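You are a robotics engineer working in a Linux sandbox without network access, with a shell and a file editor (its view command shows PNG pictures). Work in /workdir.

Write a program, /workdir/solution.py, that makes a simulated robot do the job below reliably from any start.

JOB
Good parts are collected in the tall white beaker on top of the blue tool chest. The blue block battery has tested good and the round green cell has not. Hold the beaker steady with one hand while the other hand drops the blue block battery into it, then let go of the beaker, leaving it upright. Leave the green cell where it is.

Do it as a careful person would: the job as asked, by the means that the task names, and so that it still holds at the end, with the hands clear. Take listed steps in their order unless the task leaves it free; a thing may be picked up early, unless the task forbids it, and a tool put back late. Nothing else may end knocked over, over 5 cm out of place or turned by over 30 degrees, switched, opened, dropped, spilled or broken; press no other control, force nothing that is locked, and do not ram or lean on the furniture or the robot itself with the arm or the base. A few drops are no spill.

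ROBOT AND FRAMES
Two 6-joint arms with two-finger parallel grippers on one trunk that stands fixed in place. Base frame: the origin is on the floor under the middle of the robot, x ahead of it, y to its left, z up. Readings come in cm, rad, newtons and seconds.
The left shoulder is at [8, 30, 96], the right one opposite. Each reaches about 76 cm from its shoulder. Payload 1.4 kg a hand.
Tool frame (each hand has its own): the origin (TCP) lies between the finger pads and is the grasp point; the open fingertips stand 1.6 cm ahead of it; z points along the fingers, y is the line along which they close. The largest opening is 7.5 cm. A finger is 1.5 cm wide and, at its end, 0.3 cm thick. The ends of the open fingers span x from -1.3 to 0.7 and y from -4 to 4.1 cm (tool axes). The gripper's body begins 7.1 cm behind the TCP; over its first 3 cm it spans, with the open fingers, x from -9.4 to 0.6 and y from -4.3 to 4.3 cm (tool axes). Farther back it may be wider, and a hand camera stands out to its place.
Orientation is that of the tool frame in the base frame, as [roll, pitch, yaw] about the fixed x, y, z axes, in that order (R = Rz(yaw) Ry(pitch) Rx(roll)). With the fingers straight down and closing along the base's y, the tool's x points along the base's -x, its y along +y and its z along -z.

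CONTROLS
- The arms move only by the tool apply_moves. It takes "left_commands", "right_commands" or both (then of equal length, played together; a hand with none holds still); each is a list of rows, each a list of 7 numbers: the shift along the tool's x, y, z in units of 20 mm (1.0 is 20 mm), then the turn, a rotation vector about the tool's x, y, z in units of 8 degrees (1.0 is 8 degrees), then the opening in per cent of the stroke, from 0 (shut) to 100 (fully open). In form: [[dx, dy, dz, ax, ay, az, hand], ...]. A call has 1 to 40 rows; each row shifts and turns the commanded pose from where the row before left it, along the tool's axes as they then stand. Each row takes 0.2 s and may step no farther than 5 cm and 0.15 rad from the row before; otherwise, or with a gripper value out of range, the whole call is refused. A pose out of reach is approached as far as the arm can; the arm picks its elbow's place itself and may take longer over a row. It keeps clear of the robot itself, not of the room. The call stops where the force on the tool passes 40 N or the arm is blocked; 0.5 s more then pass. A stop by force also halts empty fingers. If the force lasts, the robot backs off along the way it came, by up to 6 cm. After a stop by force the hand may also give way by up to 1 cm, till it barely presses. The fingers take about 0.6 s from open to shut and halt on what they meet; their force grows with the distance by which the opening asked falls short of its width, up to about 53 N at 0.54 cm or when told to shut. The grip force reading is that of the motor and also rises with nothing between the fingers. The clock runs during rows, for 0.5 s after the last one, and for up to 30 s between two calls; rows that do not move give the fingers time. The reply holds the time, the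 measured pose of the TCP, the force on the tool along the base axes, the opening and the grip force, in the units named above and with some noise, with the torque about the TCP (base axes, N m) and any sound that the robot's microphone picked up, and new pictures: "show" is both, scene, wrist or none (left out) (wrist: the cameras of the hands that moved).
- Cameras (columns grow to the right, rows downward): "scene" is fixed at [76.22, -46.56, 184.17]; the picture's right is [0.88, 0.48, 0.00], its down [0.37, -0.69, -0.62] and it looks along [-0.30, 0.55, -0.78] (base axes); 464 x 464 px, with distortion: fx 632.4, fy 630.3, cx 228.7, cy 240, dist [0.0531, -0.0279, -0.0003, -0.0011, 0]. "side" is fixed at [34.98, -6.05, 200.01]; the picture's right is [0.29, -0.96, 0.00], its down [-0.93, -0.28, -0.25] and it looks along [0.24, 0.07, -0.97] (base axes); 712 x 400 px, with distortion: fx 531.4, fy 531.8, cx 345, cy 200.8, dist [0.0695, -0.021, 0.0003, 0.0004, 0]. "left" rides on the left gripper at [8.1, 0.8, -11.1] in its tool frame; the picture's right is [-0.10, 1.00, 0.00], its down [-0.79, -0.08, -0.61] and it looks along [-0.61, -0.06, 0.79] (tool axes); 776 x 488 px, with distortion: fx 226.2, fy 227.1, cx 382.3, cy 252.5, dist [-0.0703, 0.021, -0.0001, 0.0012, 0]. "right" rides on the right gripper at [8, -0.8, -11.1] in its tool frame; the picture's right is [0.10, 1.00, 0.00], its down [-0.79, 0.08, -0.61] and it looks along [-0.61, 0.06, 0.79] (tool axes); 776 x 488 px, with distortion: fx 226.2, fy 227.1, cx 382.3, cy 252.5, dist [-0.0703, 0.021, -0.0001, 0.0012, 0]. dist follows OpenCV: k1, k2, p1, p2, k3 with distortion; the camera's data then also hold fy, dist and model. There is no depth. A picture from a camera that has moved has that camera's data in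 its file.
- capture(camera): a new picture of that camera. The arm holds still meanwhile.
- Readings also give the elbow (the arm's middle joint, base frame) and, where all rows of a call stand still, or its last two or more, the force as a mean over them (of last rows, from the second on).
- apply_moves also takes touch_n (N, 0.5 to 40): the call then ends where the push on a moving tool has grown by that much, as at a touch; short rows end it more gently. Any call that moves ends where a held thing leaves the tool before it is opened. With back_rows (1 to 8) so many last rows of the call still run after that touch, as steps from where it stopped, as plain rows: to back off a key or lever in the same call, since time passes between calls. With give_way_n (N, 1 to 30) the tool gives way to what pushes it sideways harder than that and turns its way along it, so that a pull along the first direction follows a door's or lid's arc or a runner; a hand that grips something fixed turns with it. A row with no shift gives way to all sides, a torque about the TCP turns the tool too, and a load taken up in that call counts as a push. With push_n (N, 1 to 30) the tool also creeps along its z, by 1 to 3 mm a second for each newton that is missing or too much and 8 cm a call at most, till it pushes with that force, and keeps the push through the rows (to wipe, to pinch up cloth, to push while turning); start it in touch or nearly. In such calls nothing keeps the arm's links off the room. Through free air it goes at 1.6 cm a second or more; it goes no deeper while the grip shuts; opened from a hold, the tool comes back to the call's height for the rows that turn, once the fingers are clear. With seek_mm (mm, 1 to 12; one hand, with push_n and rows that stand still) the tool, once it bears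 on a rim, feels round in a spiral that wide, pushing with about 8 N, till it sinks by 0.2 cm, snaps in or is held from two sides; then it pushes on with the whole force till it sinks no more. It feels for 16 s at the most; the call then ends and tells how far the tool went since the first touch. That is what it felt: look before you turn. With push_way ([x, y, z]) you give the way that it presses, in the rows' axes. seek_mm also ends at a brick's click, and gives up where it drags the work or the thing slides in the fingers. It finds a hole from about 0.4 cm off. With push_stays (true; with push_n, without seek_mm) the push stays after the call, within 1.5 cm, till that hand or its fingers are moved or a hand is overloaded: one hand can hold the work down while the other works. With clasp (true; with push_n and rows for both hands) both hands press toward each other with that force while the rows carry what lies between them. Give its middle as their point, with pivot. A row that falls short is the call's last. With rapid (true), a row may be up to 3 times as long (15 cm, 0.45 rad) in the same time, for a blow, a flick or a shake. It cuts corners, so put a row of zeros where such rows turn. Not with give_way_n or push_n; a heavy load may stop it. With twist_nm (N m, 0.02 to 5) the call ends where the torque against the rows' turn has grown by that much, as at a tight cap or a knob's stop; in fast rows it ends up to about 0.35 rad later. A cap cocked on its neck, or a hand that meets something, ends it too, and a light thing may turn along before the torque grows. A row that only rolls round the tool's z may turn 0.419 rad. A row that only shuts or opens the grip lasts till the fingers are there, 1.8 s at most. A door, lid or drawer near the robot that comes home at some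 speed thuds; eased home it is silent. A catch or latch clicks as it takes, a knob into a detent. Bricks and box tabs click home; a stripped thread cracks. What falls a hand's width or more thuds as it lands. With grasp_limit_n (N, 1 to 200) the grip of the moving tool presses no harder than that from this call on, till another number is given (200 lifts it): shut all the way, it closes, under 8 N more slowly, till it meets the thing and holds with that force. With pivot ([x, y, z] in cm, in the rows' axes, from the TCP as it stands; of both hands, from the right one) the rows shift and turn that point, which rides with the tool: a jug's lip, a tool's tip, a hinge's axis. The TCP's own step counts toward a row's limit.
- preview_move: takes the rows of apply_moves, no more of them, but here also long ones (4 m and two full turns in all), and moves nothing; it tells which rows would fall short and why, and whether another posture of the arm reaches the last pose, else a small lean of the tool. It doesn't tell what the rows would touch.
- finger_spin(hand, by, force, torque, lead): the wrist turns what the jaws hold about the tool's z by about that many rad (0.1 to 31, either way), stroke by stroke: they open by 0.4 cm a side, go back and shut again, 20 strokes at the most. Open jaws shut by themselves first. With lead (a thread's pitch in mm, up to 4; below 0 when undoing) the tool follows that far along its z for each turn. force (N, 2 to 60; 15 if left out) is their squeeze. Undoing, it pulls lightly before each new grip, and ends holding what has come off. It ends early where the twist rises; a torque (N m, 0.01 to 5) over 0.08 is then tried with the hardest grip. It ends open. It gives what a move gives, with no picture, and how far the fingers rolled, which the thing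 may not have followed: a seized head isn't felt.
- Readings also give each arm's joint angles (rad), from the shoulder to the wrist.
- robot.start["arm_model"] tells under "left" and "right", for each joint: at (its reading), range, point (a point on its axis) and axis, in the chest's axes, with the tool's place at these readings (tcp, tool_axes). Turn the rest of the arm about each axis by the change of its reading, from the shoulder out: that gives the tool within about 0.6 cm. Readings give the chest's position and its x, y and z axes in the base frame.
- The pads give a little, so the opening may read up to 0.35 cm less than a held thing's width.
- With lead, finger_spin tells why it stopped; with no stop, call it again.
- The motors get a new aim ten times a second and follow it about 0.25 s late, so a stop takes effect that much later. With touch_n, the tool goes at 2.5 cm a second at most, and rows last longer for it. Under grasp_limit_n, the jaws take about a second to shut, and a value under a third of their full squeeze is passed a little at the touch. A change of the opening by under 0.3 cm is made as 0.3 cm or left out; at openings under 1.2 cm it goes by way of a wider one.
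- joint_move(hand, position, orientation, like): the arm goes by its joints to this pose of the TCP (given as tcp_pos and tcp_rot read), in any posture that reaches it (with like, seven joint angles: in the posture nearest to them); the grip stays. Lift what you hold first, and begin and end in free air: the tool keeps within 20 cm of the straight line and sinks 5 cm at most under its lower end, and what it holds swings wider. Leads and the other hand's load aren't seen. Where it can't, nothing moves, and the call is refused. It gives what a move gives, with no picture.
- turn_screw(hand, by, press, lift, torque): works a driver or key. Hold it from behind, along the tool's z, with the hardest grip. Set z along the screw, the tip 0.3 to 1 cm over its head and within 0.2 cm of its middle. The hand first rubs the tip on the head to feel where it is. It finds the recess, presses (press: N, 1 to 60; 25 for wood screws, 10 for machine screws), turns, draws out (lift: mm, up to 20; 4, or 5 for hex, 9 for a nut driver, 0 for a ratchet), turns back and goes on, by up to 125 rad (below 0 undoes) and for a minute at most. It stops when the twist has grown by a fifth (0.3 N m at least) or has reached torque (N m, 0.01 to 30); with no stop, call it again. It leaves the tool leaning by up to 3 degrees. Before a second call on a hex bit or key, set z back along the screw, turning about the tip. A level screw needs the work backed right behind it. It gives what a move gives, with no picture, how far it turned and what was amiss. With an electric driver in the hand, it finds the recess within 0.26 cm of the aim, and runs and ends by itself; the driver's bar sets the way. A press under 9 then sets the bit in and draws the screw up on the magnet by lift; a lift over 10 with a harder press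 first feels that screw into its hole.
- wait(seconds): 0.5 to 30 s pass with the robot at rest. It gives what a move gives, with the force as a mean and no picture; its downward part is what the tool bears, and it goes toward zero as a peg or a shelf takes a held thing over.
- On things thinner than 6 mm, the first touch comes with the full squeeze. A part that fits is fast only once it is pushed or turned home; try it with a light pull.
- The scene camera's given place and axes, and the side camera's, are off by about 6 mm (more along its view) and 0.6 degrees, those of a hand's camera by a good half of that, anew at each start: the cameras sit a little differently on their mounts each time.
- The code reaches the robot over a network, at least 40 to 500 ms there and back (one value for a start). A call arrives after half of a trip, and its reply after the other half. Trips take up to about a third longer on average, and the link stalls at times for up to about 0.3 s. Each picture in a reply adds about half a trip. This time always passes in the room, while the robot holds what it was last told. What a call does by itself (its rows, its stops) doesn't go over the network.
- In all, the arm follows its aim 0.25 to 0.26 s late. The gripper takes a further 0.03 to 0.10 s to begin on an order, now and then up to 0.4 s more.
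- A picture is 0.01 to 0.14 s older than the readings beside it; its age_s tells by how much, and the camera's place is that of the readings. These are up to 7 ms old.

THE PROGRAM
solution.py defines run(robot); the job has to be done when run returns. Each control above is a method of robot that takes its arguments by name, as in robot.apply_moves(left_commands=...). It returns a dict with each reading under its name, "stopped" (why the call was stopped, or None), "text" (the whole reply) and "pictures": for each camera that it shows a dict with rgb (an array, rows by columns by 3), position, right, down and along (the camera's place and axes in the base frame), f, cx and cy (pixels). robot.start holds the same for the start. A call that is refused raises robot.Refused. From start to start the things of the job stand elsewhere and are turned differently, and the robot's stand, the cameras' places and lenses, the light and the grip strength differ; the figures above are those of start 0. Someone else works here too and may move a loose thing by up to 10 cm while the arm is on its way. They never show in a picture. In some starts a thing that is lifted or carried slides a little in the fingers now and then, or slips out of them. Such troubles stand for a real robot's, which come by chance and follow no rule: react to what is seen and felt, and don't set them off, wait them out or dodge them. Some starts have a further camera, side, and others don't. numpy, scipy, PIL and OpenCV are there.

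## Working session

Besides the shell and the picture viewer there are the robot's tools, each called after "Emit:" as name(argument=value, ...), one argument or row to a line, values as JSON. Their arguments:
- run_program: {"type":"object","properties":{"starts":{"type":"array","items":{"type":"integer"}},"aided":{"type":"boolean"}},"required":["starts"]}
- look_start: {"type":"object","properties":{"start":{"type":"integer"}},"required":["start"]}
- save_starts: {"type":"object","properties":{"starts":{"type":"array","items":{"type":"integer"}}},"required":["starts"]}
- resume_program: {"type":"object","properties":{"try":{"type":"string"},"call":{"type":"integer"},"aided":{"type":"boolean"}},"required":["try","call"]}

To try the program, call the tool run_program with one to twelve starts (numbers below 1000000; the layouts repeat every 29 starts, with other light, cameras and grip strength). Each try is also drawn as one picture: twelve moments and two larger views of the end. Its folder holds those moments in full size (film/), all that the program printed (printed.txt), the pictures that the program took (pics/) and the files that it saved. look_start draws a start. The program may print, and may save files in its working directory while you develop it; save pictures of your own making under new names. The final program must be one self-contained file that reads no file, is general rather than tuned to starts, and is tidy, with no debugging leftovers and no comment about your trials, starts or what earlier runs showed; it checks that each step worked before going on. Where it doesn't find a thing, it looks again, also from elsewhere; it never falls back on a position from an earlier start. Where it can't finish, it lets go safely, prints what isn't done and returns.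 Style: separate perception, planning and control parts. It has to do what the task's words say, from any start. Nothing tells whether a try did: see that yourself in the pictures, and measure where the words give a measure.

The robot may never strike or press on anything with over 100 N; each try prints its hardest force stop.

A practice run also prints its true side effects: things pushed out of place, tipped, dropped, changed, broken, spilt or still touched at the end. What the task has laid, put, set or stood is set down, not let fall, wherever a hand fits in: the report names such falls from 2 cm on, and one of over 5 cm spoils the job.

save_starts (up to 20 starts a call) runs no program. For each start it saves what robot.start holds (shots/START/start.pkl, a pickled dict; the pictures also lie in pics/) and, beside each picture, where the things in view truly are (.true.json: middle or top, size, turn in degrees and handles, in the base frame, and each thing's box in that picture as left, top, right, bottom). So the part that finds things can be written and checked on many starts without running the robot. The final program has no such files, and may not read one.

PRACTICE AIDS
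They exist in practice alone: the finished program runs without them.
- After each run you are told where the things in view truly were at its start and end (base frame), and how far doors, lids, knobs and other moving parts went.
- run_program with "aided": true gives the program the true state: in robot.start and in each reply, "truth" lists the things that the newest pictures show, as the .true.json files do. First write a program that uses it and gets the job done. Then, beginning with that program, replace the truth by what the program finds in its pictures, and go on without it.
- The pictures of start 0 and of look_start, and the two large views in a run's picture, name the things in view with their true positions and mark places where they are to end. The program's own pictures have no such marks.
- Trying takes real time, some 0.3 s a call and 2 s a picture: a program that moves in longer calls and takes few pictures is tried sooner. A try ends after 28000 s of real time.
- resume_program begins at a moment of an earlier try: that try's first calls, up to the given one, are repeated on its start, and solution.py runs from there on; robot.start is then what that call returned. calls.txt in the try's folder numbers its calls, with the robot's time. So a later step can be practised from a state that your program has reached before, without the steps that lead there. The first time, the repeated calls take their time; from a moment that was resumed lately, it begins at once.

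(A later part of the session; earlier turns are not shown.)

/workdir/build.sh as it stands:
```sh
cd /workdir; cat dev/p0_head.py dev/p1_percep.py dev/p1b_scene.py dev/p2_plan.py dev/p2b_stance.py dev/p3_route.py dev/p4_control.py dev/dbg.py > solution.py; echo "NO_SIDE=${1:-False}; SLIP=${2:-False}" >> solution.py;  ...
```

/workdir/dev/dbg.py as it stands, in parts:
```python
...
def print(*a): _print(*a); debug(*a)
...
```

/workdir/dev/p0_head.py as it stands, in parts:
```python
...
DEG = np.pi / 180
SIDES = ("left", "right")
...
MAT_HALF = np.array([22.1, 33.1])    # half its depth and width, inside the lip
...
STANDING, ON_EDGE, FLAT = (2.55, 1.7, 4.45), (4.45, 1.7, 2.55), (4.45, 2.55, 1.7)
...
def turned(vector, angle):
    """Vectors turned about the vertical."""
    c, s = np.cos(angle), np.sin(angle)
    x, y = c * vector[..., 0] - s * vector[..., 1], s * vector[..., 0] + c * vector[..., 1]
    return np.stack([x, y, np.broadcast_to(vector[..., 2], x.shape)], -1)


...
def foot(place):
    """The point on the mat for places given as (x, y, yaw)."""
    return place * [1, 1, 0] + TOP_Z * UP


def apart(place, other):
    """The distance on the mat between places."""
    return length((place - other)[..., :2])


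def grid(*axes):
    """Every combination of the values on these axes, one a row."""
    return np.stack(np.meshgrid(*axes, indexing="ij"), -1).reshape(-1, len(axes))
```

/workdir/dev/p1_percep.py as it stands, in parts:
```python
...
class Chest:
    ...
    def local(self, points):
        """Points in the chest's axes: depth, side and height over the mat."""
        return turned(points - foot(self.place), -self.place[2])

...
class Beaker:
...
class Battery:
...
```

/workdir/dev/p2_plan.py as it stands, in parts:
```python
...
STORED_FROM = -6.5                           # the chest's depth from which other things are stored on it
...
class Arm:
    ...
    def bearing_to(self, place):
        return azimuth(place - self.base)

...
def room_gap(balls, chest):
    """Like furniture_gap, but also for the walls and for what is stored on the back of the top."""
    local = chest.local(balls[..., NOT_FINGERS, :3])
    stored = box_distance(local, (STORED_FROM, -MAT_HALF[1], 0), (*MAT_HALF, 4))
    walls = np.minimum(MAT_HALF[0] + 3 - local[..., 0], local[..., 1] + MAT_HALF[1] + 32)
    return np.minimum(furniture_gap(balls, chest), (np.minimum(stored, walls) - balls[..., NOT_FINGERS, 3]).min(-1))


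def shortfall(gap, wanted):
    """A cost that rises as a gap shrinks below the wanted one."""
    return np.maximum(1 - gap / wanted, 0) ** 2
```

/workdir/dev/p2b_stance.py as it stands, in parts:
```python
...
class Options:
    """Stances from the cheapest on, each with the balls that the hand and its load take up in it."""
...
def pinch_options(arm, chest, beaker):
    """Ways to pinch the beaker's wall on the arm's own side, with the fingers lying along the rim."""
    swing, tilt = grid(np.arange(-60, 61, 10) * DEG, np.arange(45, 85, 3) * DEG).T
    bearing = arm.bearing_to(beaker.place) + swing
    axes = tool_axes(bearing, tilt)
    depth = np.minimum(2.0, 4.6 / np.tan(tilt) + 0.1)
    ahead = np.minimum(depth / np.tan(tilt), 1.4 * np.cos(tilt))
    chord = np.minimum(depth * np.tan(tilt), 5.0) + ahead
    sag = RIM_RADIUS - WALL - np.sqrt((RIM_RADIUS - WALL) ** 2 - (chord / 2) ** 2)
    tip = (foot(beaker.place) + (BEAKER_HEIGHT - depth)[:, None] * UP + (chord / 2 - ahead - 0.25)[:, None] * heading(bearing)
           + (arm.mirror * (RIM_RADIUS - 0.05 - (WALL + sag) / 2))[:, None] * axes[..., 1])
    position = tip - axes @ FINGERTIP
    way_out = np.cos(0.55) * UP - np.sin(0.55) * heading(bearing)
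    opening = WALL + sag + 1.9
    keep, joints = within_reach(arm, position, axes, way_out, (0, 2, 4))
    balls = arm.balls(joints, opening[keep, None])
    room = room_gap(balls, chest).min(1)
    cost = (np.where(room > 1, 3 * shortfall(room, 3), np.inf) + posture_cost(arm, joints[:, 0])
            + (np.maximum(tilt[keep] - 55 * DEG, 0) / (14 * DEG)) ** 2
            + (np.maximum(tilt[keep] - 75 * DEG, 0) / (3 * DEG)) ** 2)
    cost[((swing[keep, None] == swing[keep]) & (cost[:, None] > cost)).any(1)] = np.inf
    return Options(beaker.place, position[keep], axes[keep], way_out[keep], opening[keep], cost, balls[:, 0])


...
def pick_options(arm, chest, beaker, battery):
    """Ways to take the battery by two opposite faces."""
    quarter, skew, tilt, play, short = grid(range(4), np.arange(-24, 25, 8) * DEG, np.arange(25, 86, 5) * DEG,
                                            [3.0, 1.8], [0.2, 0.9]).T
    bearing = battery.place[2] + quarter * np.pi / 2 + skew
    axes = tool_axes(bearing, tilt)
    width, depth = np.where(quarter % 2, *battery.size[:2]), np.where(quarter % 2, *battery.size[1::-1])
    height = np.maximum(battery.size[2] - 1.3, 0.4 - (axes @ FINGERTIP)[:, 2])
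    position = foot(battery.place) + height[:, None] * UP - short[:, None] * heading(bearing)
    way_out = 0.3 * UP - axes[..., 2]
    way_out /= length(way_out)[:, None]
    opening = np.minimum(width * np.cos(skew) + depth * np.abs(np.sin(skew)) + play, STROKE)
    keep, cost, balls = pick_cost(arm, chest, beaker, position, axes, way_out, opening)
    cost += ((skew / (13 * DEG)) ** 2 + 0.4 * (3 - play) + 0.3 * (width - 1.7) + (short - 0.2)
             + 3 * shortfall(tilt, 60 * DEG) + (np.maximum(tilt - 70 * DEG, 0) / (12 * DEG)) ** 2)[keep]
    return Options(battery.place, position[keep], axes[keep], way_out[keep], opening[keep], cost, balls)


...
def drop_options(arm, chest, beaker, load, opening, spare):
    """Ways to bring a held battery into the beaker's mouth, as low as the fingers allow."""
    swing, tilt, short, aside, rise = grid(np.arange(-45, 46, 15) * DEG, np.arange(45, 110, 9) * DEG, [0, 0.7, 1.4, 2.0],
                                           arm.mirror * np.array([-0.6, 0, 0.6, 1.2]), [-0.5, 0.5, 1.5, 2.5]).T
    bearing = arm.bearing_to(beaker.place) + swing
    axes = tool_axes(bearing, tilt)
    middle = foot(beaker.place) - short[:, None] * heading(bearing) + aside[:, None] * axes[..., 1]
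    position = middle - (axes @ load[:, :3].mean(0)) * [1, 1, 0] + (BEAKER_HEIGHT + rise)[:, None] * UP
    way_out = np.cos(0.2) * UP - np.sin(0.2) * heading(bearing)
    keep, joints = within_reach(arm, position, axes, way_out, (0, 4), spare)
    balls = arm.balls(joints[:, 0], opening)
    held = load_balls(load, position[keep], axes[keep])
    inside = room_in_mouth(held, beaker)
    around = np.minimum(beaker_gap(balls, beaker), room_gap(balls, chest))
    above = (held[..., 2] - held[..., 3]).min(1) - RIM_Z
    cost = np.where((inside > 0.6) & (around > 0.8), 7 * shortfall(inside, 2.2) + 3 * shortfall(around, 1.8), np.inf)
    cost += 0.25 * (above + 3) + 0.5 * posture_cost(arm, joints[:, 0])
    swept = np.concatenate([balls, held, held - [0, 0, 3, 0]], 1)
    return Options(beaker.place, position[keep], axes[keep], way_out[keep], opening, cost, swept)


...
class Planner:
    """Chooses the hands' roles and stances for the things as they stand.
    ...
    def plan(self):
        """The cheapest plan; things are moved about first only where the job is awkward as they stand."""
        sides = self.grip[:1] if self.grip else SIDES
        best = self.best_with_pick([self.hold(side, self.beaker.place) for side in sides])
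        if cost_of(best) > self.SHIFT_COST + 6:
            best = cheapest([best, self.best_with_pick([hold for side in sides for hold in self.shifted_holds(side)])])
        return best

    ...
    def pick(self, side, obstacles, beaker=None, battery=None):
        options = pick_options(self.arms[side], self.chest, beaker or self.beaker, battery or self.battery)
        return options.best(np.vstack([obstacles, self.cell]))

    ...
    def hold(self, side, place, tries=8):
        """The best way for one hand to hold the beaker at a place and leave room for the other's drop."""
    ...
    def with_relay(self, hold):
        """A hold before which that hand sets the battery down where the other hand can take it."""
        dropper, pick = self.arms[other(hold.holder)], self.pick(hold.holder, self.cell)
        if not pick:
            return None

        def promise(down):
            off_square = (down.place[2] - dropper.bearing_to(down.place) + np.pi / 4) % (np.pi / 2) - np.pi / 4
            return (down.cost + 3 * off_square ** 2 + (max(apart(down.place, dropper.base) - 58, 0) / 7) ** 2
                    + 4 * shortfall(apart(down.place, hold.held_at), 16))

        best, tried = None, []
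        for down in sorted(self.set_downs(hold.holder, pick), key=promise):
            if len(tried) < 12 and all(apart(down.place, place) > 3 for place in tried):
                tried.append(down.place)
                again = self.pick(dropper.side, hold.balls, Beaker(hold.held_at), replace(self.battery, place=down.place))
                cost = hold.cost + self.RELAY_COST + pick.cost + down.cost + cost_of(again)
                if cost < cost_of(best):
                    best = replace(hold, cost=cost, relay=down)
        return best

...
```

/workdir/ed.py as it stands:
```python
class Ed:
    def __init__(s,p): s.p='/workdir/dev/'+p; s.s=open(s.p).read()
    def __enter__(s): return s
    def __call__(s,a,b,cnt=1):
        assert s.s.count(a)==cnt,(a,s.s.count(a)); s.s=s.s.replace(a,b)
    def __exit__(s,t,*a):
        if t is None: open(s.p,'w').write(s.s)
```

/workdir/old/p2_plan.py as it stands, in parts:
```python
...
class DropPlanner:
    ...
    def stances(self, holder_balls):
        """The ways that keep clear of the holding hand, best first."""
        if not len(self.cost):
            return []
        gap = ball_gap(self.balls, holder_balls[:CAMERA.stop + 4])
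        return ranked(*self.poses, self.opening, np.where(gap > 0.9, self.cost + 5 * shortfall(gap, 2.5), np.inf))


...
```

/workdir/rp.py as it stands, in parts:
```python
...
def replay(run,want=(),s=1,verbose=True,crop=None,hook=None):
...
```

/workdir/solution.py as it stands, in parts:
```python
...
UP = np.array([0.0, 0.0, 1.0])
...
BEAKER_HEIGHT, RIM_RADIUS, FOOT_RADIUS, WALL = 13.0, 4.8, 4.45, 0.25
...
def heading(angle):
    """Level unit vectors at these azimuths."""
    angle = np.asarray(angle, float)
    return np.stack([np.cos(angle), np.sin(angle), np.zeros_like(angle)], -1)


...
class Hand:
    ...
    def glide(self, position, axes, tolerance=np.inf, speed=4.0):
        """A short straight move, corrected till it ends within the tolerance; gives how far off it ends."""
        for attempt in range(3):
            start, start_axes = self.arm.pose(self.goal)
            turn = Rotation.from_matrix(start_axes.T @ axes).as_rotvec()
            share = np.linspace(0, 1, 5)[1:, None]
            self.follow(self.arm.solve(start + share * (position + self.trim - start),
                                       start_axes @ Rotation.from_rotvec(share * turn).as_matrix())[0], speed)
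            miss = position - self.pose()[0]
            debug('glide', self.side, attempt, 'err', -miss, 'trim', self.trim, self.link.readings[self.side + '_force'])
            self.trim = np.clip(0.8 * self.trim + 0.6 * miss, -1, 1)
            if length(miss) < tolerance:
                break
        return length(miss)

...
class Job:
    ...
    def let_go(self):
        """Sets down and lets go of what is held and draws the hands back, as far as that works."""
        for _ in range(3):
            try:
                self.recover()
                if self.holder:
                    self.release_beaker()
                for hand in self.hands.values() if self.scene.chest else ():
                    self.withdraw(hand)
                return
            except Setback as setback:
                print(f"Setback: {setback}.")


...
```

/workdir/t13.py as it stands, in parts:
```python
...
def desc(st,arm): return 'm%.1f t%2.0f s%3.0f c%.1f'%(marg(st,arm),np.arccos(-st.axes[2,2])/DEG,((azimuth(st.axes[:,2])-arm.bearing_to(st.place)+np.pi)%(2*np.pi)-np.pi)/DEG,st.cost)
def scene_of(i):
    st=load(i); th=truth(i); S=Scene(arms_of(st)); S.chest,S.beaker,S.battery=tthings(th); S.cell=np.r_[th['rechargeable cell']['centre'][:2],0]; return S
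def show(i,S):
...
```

View /workdir/runs/019_start3/film.png

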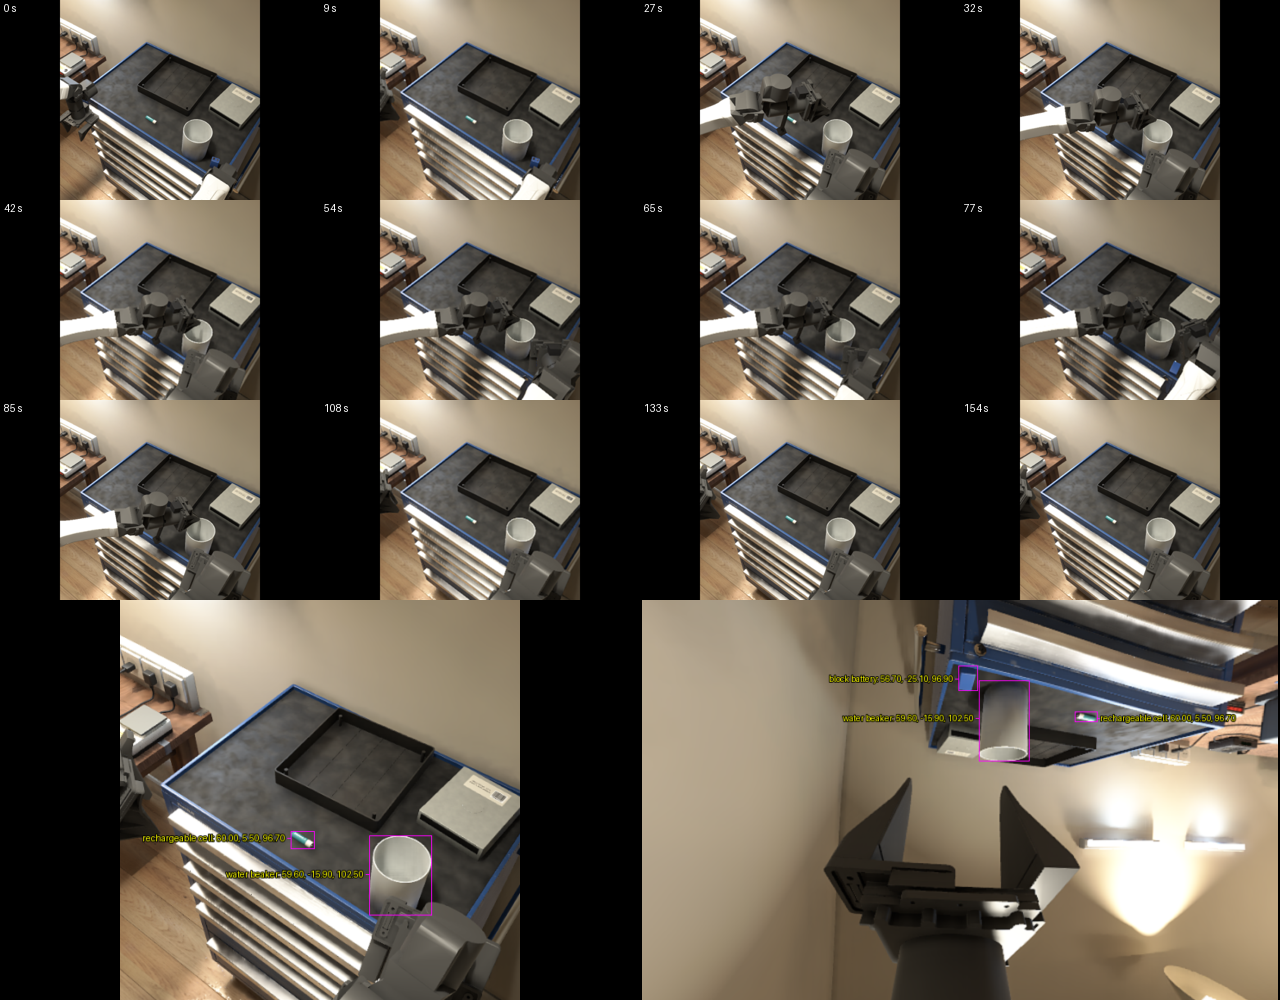

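```bash
cd /workdir && cat t13.py && cat > t20.py <<'E'
# picks of a fallen battery, anywhere within 16 cm of the line battery-beaker
from t13 import *
from multiprocessing import Pool
def one(k):
    rng=np.random.default_rng(k); i=k%29; S=scene_of(i)
    size=[FLAT,FLAT,FLAT,ON_EDGE][rng.integers(4)]
    while True:
        p=S.battery.place+rng.uniform(0,0.7)*(S.beaker.place-S.battery.place)+np.r_[rng.normal(0,6,2),0]; p[2]=rng.uniform(0,np.pi)
        b=Battery(p,size); corners=foot(p)+turned(grid([-.5,.5],[-.5,.5],[0])*size,p[2]); l=S.chest.local(corners)
        if (np.abs(l[:,:2])<MAT_HALF).all() and l[:,0].max()<STORED_FROM+1 and apart(corners,S.beaker.place).min()>4.6 and apart(p,S.cell)>4: break
    S.battery=b; t=time.process_time(); plan=Planner(S).plan(); lo=S.chest.local(foot(p))
    d=[apart(p,S.arms[s].base) for s in SIDES]
    return k,i,size[2],lo[:2].round(1),np.round(d),round(float(apart(p,S.beaker.place)),1),round(((p[2]-S.arms[SIDES[int(np.argmin(d))]].bearing_to(p))/DEG+90)%180-90),plan and round(plan.cost,1),round(time.process_time()-t,1)
if __name__=='__main__':
    with Pool(os.cpu_count()) as P: R=P.map(one,range(int(sys.argv[1])))
    for r in R:
        if r[-2] is None: print(*r)
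    print('no plan',sum(r[-2] is None for r in R),'of',len(R),'max time',max(r[-1] for r in R))
E
nproc; time python3 t20.py 116
```

```text
from lib import *
def marg(st,arm):
    b=min(arm.solve(*st.backed(d))[0][2] for d in (0,))-arm.CRANK; return 51.63*(1-np.cos(b/2))
def desc(st,arm): return 'm%.1f t%2.0f s%3.0f c%.1f'%(marg(st,arm),np.arccos(-st.axes[2,2])/DEG,((azimuth(st.axes[:,2])-arm.bearing_to(st.place)+np.pi)%(2*np.pi)-np.pi)/DEG,st.cost)
def scene_of(i):
    st=load(i); th=truth(i); S=Scene(arms_of(st)); S.chest,S.beaker,S.battery=tthings(th); S.cell=np.r_[th['rechargeable cell']['centre'][:2],0]; return S
def show(i,S):
    t=time.time(); P=Planner(S); p=P.plan(); t=time.time()-t
    if not p: print(i,'NO PLAN',round(t,1),flush=True); return
    o=''; A=S.arms[p.holder]; D=S.arms[other(p.holder)]
    if p.relay: pk=P.pick(p.holder,P.cell); o=f'RELAY pick {desc(pk,A)} down {rel(S.chest,p.relay.place)} {desc(p.relay,A)}'; P.battery=replace(P.battery,place=p.relay.place)
    if apart(p.held_at,p.pinch.place)>0: o+=f' SHIFT {p.held_at-p.pinch.place}'; P.beaker=Beaker(p.held_at)
    hb=A.balls(A.solve(*p.pinch.at(p.held_at).backed(0))[0],0.5); pk=P.pick(D.side,hb); w=pk and (2.55 if abs(pk.axes[:,1]@heading(P.battery.place[2]))>.7 else 1.7); dr=pk and P.drop(D.side,load_of(pk,P.battery),w,hb)
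    x=''
    if dr:
        ld=load_of(pk,P.battery); held=load_balls(ld,dr.position,dr.axes); x='h %.1f in %.1f gap %.1f'%(dr.position[2]-RIM_Z,RIM_RADIUS-WALL-(apart(held[:,:3],P.beaker.place)+held[:,3]).max(),ball_gap(D.balls(D.solve(*dr.backed(0))[0],dr.opening),hb))
    print(i,p.holder,'%.1f'%p.cost,'| pinch',desc(p.pinch,A),'| pick',pk and desc(pk,D),w,'| drop',dr and desc(dr,D),x,o,'(%.1fs)'%t,flush=True)
if __name__=='__main__':
    for i in eval(sys.argv[1]): show(i,scene_of(i))
2
2 2 2.55 [ -8.4 -19.9] [73. 65.] 11.0 60 None 12.3
3 3 2.55 [-15.7 -31.1] [78. 54.] 10.8 13 None 9.8
5 5 1.7 [-18.6 -30.7] [76. 51.] 10.1 -85 None 7.1
13 13 2.55 [ -8.7 -16.4] [74. 64.] 9.5 76 None 10.0
16 16 1.7 [ -8.7 -17. ] [44. 81.] 9.5 89 None 2.1
45 16 2.55 [-11.4 -29.5] [50. 77.] 8.1 -48 None 2.0
54 25 1.7 [-9.2 -4.7] [68. 68.] 7.7 42 None 8.1
63 5 1.7 [-10.  -16.1] [73. 63.] 7.9 15 None 1.2
67 9 2.55 [-15.5 -23.5] [77. 60.] 7.2 5 None 2.3
68 10 1.7 [-14.6 -14.1] [68. 59.] 9.5 76 None 0.5
73 15 2.55 [-17.1 -16.6] [40. 72.] 10.2 6 None 1.1
74 16 1.7 [ -9.1 -30.3] [52. 79.] 10.2 -81 None 2.2
84 26 1.7 [-10.9 -21.2] [79. 65.] 8.9 -41 None 1.8
85 27 1.7 [-10.2 -22.6] [49. 78.] 7.8 31 None 1.6
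86 28 2.55 [-14.  -20.1] [73. 64.] 8.8 48 None 2.4
89 2 2.55 [ -7.8 -15.1] [71. 67.] 7.9 75 None 5.6
90 3 1.7 [ -7.7 -21.1] [77. 64.] 9.8 62 None 6.5
91 4 1.7 [ -8.  -23.6] [76. 64.] 11.6 61 None 15.3
103 16 1.7 [ -8.9 -29.6] [52. 79.] 9.8 -54 None 1.5
113 26 1.7 [ -8.1 -22.2] [82. 68.] 10.0 -37 None 1.5
no plan 20 of 116 max time 15.3
real	3m26.056s
user	5m59.591s
sys	0m16.158s
```

```bash
cd /workdir && cat > t21.py <<'E'
from t13 import *
S=scene_of(3); S.beaker=Beaker(np.r_[59.6,-15.9,0]); S.battery=Battery(np.r_[56.7,-25.1,7*DEG],FLAT)
print(S.chest.place, S.chest.local(foot(S.battery.place)))
arm=S.arms['right']
for b in (S.beaker,Beaker(np.r_[65,0,0])):
    o=pick_options(arm,S.chest,b,S.battery); print(len(o.stances), [desc(s,arm) for s in o.stances[:3]])
show(3,S)
for dx in (-0.3,-0.6,-0.9):
    o=pick_options(arm,S.chest,Beaker(np.r_[65,0,0]),Battery(np.r_[56.7+dx,-25.1,7*DEG],FLAT)); print(dx,len(o.stances), [desc(s,arm) for s in o.stances[:3]])
import rp
S2,_=rp.replay('019_start3',verbose=False); print(S2.chest.place,S2.chest.local(foot(S2.battery.place)),S2.battery.place[2]/DEG)
o=pick_options(S2.arms['right'],S2.chest,Beaker(np.r_[65,0,0]),S2.battery); print(len(o.stances))
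E
python3 t21.py
```

```text
[75.9  5.  -0. ] [-19.2 -30.1   0. ]
10 ['m18.8 t65 s  1 c0.9', 'm20.7 t70 s  1 c0.9', 'm22.4 t75 s  1 c1.1']
17 ['m16.8 t60 s  1 c0.7', 'm18.8 t65 s  1 c0.7', 'm20.7 t70 s  1 c0.7']
3 right 8.7 | pinch m2.8 t57 s 20 c0.1 | pick m5.9 t60 s 14 c0.3 1.7 | drop m3.1 t90 s 15 c2.3 h 2.5 in 1.4 gap 1.6 RELAY pick m18.8 t65 s  1 c0.9 down [-17.6  -9.1] m6.1 t65 s-45 c0.8 (2.3s)
-0.3 17 ['m17.0 t60 s  1 c0.7', 'm19.1 t65 s  1 c0.7', 'm21.0 t70 s  1 c0.7']
-0.6 17 ['m17.3 t60 s  1 c0.7', 'm19.3 t65 s  1 c0.7', 'm21.2 t70 s  1 c0.7']
-0.9 19 ['m17.6 t60 s  1 c0.7', 'm19.6 t65 s  1 c0.7', 'm21.5 t70 s  1 c0.7']
[75.6   5.18  0.  ] [-19.83 -30.33   0.  ] 4.178303081109144
0
```

```bash
cd /workdir && python3 - <<'E'
from ed import Ed
with Ed('p2b_stance.py') as r:
    r('''    free = (under > 0.6) & (around > 0.6) & (room_gap(balls, chest).min(1) > 0)
    cost = np.where(free, 3 * shortfall(under, 3) + 5 * shortfall(around, 2.5), np.inf)
''','''    room = room_gap(balls, chest).min(1) + 0.4          # the balls are this much thicker than a fingertip
    cost = np.where((under > 0.6) & (around > 0.6) & (room > 0),
                    3 * shortfall(under, 3) + 5 * shortfall(around, 2.5) + 6 * shortfall(room, 0.6), np.inf)
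''')
    r('''0.3 * (width - 1.7) + (short - 0.2)''','''0.35 * (width - 1.7) ** 2 + (short - 0.2)''')
    r('''                                            [3.0, 1.8], [0.2, 0.9]).T
''','''                                            [3.0, 1.8], np.arange(0.2, max(battery.size[:2]) / 2, 0.7)).T
''')
    r('''    return Options(battery.place, position[keep], axes[keep], way_out[keep], opening[keep], cost, balls)


def load_of''','''    cost[(short > depth / 2 + 0.1)[keep]] = np.inf
    return Options(battery.place, position[keep], axes[keep], way_out[keep], opening[keep], cost, balls)


def load_of''')
E
python3 t21.py; time python3 t20.py 116
```

```text
[75.9  5.  -0. ] [-19.2 -30.1   0. ]
184 ['m18.8 t65 s  1 c1.1', 'm20.7 t70 s  1 c1.1', 'm22.4 t75 s  1 c1.3']
422 ['m16.8 t60 s  1 c0.9', 'm18.8 t65 s  1 c0.9', 'm14.7 t55 s  1 c1.0']
3 right 8.9 | pinch m2.8 t57 s 20 c0.1 | pick m5.9 t60 s 14 c0.3 1.7 | drop m3.1 t90 s 15 c2.3 h 2.5 in 1.4 gap 1.6 RELAY pick m18.8 t65 s  1 c1.1 down [-17.6  -9.1] m6.1 t65 s-45 c0.8 (2.4s)
-0.3 425 ['m17.0 t60 s  1 c0.9', 'm19.1 t65 s  1 c0.9', 'm14.9 t55 s  1 c1.0']
-0.6 434 ['m17.3 t60 s  1 c0.9', 'm19.3 t65 s  1 c0.9', 'm15.2 t55 s  1 c1.0']
-0.9 437 ['m17.6 t60 s  1 c0.9', 'm19.6 t65 s  1 c0.9', 'm15.5 t55 s  1 c1.0']
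[75.6   5.18  0.  ] [-19.83 -30.33   0.  ] 4.178303081109144
404
2 2 2.55 [ -8.4 -19.9] [73. 65.] 11.0 60 None 10.4
13 13 2.55 [ -8.7 -16.4] [74. 64.] 9.5 76 None 7.9
45 16 2.55 [-11.4 -29.5] [50. 77.] 8.1 -48 None 1.7
63 5 1.7 [-10.  -16.1] [73. 63.] 7.9 15 None 1.2
67 9 2.55 [-15.5 -23.5] [77. 60.] 7.2 5 None 2.0
68 10 1.7 [-14.6 -14.1] [68. 59.] 9.5 76 None 0.3
73 15 2.55 [-17.1 -16.6] [40. 72.] 10.2 6 None 0.7
74 16 1.7 [ -9.1 -30.3] [52. 79.] 10.2 -81 None 1.7
84 26 1.7 [-10.9 -21.2] [79. 65.] 8.9 -41 None 1.3
85 27 1.7 [-10.2 -22.6] [49. 78.] 7.8 31 None 1.2
89 2 2.55 [ -7.8 -15.1] [71. 67.] 7.9 75 None 5.4
90 3 1.7 [ -7.7 -21.1] [77. 64.] 9.8 62 None 5.5
103 16 1.7 [ -8.9 -29.6] [52. 79.] 9.8 -54 None 2.3
113 26 1.7 [ -8.1 -22.2] [82. 68.] 10.0 -37 None 1.8
no plan 14 of 116 max time 11.7
real	3m7.221s
user	5m25.248s
sys	0m16.475s
```

```bash
cd /workdir && python3 t13.py "range(29)" | cut -c1-190
```

```text
0 left 5.3 | pinch m2.5 t63 s  0 c0.3 | pick m1.7 t50 s  6 c2.2 2.55 | drop m3.4 t72 s 15 c1.0 h 1.5 in 1.9 gap 2.2  (1.4s)
1 left 3.4 | pinch m1.7 t66 s  0 c0.8 | pick m4.9 t50 s 40 c0.2 1.7 | drop m5.3 t72 s 15 c1.0 h 1.5 in 1.7 gap 1.9  (1.4s)
2 left 3.1 | pinch m2.1 t66 s  0 c0.6 | pick m7.7 t55 s 10 c0.0 1.7 | drop m2.6 t72 s 30 c0.9 h 1.5 in 1.9 gap 1.8  (1.4s)
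3 left 9.4 | pinch m1.4 t78 s 10 c4.4 | pick m18.9 t70 s  7 c2.4 2.55 | drop m2.5 t63 s 45 c0.7 h 1.5 in 1.8 gap 2.1  (2.6s)
4 left 10.7 | pinch m2.2 t69 s  0 c1.0 | pick m1.7 t55 s 37 c7.1 1.7 | drop m1.8 t63 s 30 c0.6 h 1.5 in 2.2 gap 2.0  (1.7s)
5 right 8.0 | pinch m2.9 t57 s 20 c0.1 | pick m5.6 t60 s 16 c0.0 1.7 | drop m2.0 t81 s  0 c1.0 h 1.5 in 1.8 gap 2.2 RELAY pick m12.4 t65 s 20 c0.4 down [-19.1 -10.6] m7.2 t65 s-45 c0.9 (2.1s
6 left 5.8 | pinch m1.5 t75 s  0 c2.4 | pick m3.3 t55 s 14 c0.8 1.7 | drop m1.9 t63 s 30 c0.9 h 1.5 in 2.1 gap 1.7  (0.9s)
7 left 0.7 | pinch m3.1 t51 s-10 c0.0 | pick m4.6 t45 s  5 c0.2 1.7 | drop m4.5 t63 s 30 c0.6 h 1.5 in 1.9 gap 2.0  (0.9s)
8 left 3.0 | pinch m2.9 t60 s-10 c0.1 | pick m1.4 t55 s  9 c2.0 2.55 | drop m8.6 t72 s 30 c0.5 h 1.5 in 2.3 gap 2.4  (0.9s)
9 right 9.4 | pinch m1.8 t63 s 10 c0.4 | pick m4.4 t65 s 27 c0.1 1.7 | drop m2.2 t90 s-15 c1.3 h 2.5 in 1.7 gap 1.8 RELAY pick m12.1 t60 s  1 c0.0 down [-19.1  -6.1] m3.0 t60 s-30 c1.1 (0.9s
10 right 21.5 | pinch m1.2 t63 s -6 c0.4 | pick m3.8 t60 s -0 c0.0 1.7 | drop m1.4 t99 s-15 c2.2 h 2.5 in 1.8 gap 1.6 RELAY pick m12.0 t60 s-18 c0.3 down [-19.1 -15.1] m10.4 t60 s 30 c0.3 SH
11 left 2.4 | pinch m2.1 t63 s  0 c0.3 | pick m15.0 t65 s-24 c0.1 1.7 | drop m1.8 t72 s 45 c0.5 h 1.5 in 2.2 gap 2.2  (1.2s)
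12 left 0.7 | pinch m3.3 t45 s-20 c0.0 | pick m6.5 t45 s  7 c0.2 1.7 | drop m2.5 t63 s 30 c0.5 h 1.5 in 1.9 gap 2.2  (0.9s)
13 left 7.2 | pinch m1.9 t75 s-10 c2.1 | pick m2.0 t55 s 41 c2.7 2.55 | drop m2.8 t72 s 30 c0.7 h 1.5 in 2.3 gap 2.5  (0.7s)
14 left 9.1 | pinch m1.8 t78 s  0 c3.8 | pick m3.4 t60 s-45 c0.2 1.7 | drop m1.7 t90 s  0 c1.4 h 2.5 in 1.9 gap 1.6  (0.2s)
15 left 20.8 | pinch m6.0 t45 s -3 c0.0 | pick m2.7 t70 s 13 c0.4 1.7 | drop m1.3 t99 s  0 c2.4 h 2.5 in 1.6 gap 1.6  SHIFT [-7.24 -3.41  0.  ] (1.1s)
16 left 14.0 | pinch m6.1 t45 s-30 c0.1 | pick m2.7 t80 s -4 c0.7 1.7 | drop m1.7 t90 s  0 c0.8 h 2.5 in 2.0 gap 2.0 RELAY pick m1.3 t40 s-28 c6.0 down [-19.1 -12.1] m21.2 t40 s-15 c0.8 (0.8
17 left 4.1 | pinch m1.9 t72 s  0 c1.5 | pick m7.0 t45 s -3 c1.0 2.55 | drop m3.7 t63 s 45 c0.5 h 1.5 in 2.2 gap 2.2  (1.0s)
18 left 3.0 | pinch m2.0 t63 s  0 c0.3 | pick m4.3 t55 s 56 c1.4 1.7 | drop m2.9 t63 s 45 c0.5 h 1.5 in 2.1 gap 2.3  (1.1s)
19 left 1.2 | pinch m3.1 t54 s-10 c0.0 | pick m2.9 t55 s 48 c0.2 1.7 | drop m4.7 t72 s 15 c0.5 h 1.5 in 1.9 gap 2.1  (0.9s)
20 left 4.6 | pinch m2.1 t75 s  0 c2.0 | pick m14.7 t60 s 22 c0.1 1.7 | drop m1.9 t63 s 30 c0.6 h 1.5 in 2.1 gap 1.9  (1.0s)
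21 left 1.4 | pinch m2.4 t57 s-10 c0.0 | pick m13.8 t60 s-20 c0.3 2.55 | drop m4.7 t72 s 30 c0.4 h 1.5 in 2.4 gap 2.3  (1.4s)
22 left 2.3 | pinch m2.5 t54 s-10 c0.0 | pick m2.6 t50 s 15 c0.5 1.7 | drop m1.7 t72 s 15 c0.8 h 1.5 in 1.8 gap 2.1  (1.0s)
23 left 2.1 | pinch m2.1 t63 s 10 c0.3 | pick m13.9 t55 s-40 c0.2 1.7 | drop m2.7 t63 s 45 c0.7 h 1.5 in 2.0 gap 1.9  (1.4s)
24 left 0.7 | pinch m3.4 t45 s-10 c0.0 | pick m4.9 t55 s 52 c0.2 1.7 | drop m3.8 t63 s 30 c0.5 h 1.5 in 2.1 gap 2.0  (1.1s)
25 left 4.0 | pinch m1.8 t66 s  0 c0.7 | pick m16.9 t75 s-17 c0.9 2.55 | drop m5.0 t72 s 30 c0.8 h 1.5 in 1.9 gap 1.9  (1.3s)
26 right 16.7 | pinch m1.3 t78 s  0 c4.6 | pick m4.3 t60 s-18 c0.3 2.55 | drop m1.8 t99 s  0 c3.1 h 2.5 in 1.2 gap 1.6 RELAY pick m11.4 t60 s -1 c0.0 down [-19.1  -4.6] m4.3 t60 s 15 c0.8 (3
27 left 16.5 | pinch m7.6 t45 s -4 c0.0 | pick m2.7 t70 s -1 c0.3 2.55 | drop m1.5 t99 s  0 c3.1 h 2.5 in 1.1 gap 1.7  SHIFT [-2.33 -3.49  0.  ] (2.0s)
28 left 14.9 | pinch m0.8 t81 s 10 c10.1 | pick m10.2 t60 s -4 c0.0 1.7 | drop m3.3 t90 s 15 c1.3 h 2.5 in 1.9 gap 1.7  (3.5s)
```

```bash
cd /workdir && cat > final.py <<'E'
import re
parts=['p0_head','p1_percep','p1b_scene','p2_plan','p2b_stance','p3_route','p4_control']
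s='\n\n\n'.join(open(f'dev/{p}.py').read().strip('\n') for p in parts)+'\n'
s=''.join(l for l in s.splitlines(True) if not re.match(r'\s*(debug\w*\(|self\.lastalign)',l))
s=s.replace('for attempt in range(3)','for _ in range(3)')
open('solution.py','w').write(s)
E
python3 final.py; python3 -m py_compile solution.py; wc solution.py; grep -n -i -E "debug|truth|start [0-9]|pickle|open\(" solution.py; awk 'length>120{print FILENAME": "FNR": "length}' solution.py; python3 -m pyflakes solution.py 2>&1 | head
python3 - <<'E'
import ast,re,collections
s=open('/workdir/solution.py').read(); t=ast.parse(s)
words=collections.Counter(re.findall(r'[A-Za-z_]\w*',s))
for n in ast.walk(t):
    if isinstance(n,(ast.FunctionDef,ast.ClassDef)) and words[n.name]<2: print('unused def',n.name)
    if isinstance(n,ast.Name) and isinstance(n.ctx,ast.Store) and words[n.id]<2: print('unused name',n.id)
    if isinstance(n,ast.Attribute) and isinstance(n.ctx,ast.Store) and words[n.attr]<2: print('unused attr',n.attr)
    if isinstance(n,ast.FunctionDef):
        loads={x.id for x in ast.walk(n) if isinstance(x,ast.Name) and isinstance(x.ctx,ast.Load)}
        for a in n.args.args:
            if a.arg not in loads and a.arg!='self': print('unused arg',n.name,a.arg)
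        for x in ast.walk(n):
            if isinstance(x,ast.Name) and isinstance(x.ctx,ast.Store) and x.id not in loads and x.id!='_': print('unused local',n.name,x.id)
E
```

```text
 1744 10297 86536 solution.py
solution.py: 945: 126
solution.py: 1009: 121
solution.py: 1151: 122
python3.13: No module named pyflakes
unused arg hides eye
unused arg outline eye
unused def __getitem__
```

```bash
cd /workdir && python3 - <<'E'
from ed import Ed
with Ed('p2b_stance.py') as r:
    r('''    tip = (foot(beaker.place) + (BEAKER_HEIGHT - depth)[:, None] * UP + (chord / 2 - ahead - 0.25)[:, None] * heading(bearing)
''','''    tip = (foot(beaker.place) + (BEAKER_HEIGHT - depth)[:, None] * UP
           + (chord / 2 - ahead - 0.25)[:, None] * heading(bearing)
''')
    r('''    swing, tilt, short, aside, rise = grid(np.arange(-45, 46, 15) * DEG, np.arange(45, 110, 9) * DEG, [0, 0.7, 1.4, 2.0],
                                           arm.mirror * np.array([-0.6, 0, 0.6, 1.2]), [-0.5, 0.5, 1.5, 2.5]).T
''','''    swing, tilt, short, aside, rise = grid(np.arange(-45, 46, 15) * DEG, np.arange(45, 110, 9) * DEG,
                                           [0, 0.7, 1.4, 2.0], arm.mirror * np.array([-0.6, 0, 0.6, 1.2]),
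                                           [-0.5, 0.5, 1.5, 2.5]).T
''')
    r('''                again = self.pick(dropper.side, hold.balls, Beaker(hold.held_at), replace(self.battery, place=down.place))
''','''                moved = replace(self.battery, place=down.place)
                again = self.pick(dropper.side, hold.balls, Beaker(hold.held_at), moved)
''')
    r('''    """Ways to pinch the beaker's wall on the arm's own side, with the fingers lying along the rim."""
''','''    """Ways to pinch the beaker's wall on the arm's own side, with the fingers lying along the rim.

    The beaker is wider than the hand opens. The flat fingers span a chord of the curved wall, whose sag adds to
    the width that they have to take in.
    """
''')
    r('''    """Ways to take the battery by two opposite faces."""
''','''    """Ways to take the battery by two opposite faces: skewed to them, tilted, and short of its middle."""
''')
E
python3 final.py; python3 -m py_compile solution.py; awk 'length>120{print FILENAME": "FNR": "length}' solution.py; sed -n 1,30p solution.py; grep -n "^# " solution.py; tail -22 solution.py; cp solution.py old/final1.py
```

```text
"""Hold the beaker by its rim with one hand and drop the block battery into it with the other.

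Lengths are in cm and angles in rad, in the robot's base frame.
"""
import copy
from dataclasses import dataclass, replace

import cv2
import numpy as np
from scipy.sparse.csgraph import shortest_path
from scipy.spatial.transform import Rotation

UP = np.array([0.0, 0.0, 1.0])
DEG = np.pi / 180
SIDES = ("left", "right")
STROKE = 7.5

# Sizes of the furniture and of the things of the job.
TOP_Z = 96.0                         # the mat on the chest
MAT_HALF = np.array([22.1, 33.1])    # half its depth and width, inside the lip
LIP_WIDTH, LIP_HEIGHT = 1.0, 0.9
BEAKER_HEIGHT, RIM_RADIUS, FOOT_RADIUS, WALL = 13.0, 4.8, 4.45, 0.25
RIM_Z = TOP_Z + BEAKER_HEIGHT
STANDING, ON_EDGE, FLAT = (2.55, 1.7, 4.45), (4.45, 1.7, 2.55), (4.45, 2.55, 1.7)


def heading(angle):
    """Level unit vectors at these azimuths."""
    angle = np.asarray(angle, float)
    return np.stack([np.cos(angle), np.sin(angle), np.zeros_like(angle)], -1)
18:# Sizes of the furniture and of the things of the job.
71:# ======================================================================================
72:# Perception: outlines of known shapes are laid on the edges in the pictures
73:# ======================================================================================
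693:# ======================================================================================
694:# Planning: the arms' kinematics, gaps to the things around, stances and routes
695:# ======================================================================================
699:# Rows of balls that fill a finger: z, half thickness, radius and the x of each ball, in tool axes.
1284:# ======================================================================================
1285:# Control
1286:# ======================================================================================
        """Sets down and lets go of what is held and draws the hands back, as far as that works."""
        for _ in range(3):
            try:
                self.recover()
                if self.holder:
                    self.release_beaker()
                for hand in self.hands.values() if self.scene.chest else ():
                    self.withdraw(hand)
                return
            except Setback as setback:
                print(f"Setback: {setback}.")


def run(robot):
    job = Job(robot)
    obstacle = job.run()
    if not obstacle:
        print("Done: the battery is in the beaker, which stands upright and free.")
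    elif job.dropped:
        print(f"Not done: the battery was dropped in, but the beaker isn't known to be as it should ({obstacle}).")
    else:
        print(f"Not done: the battery isn't in the beaker ({obstacle}).")
```

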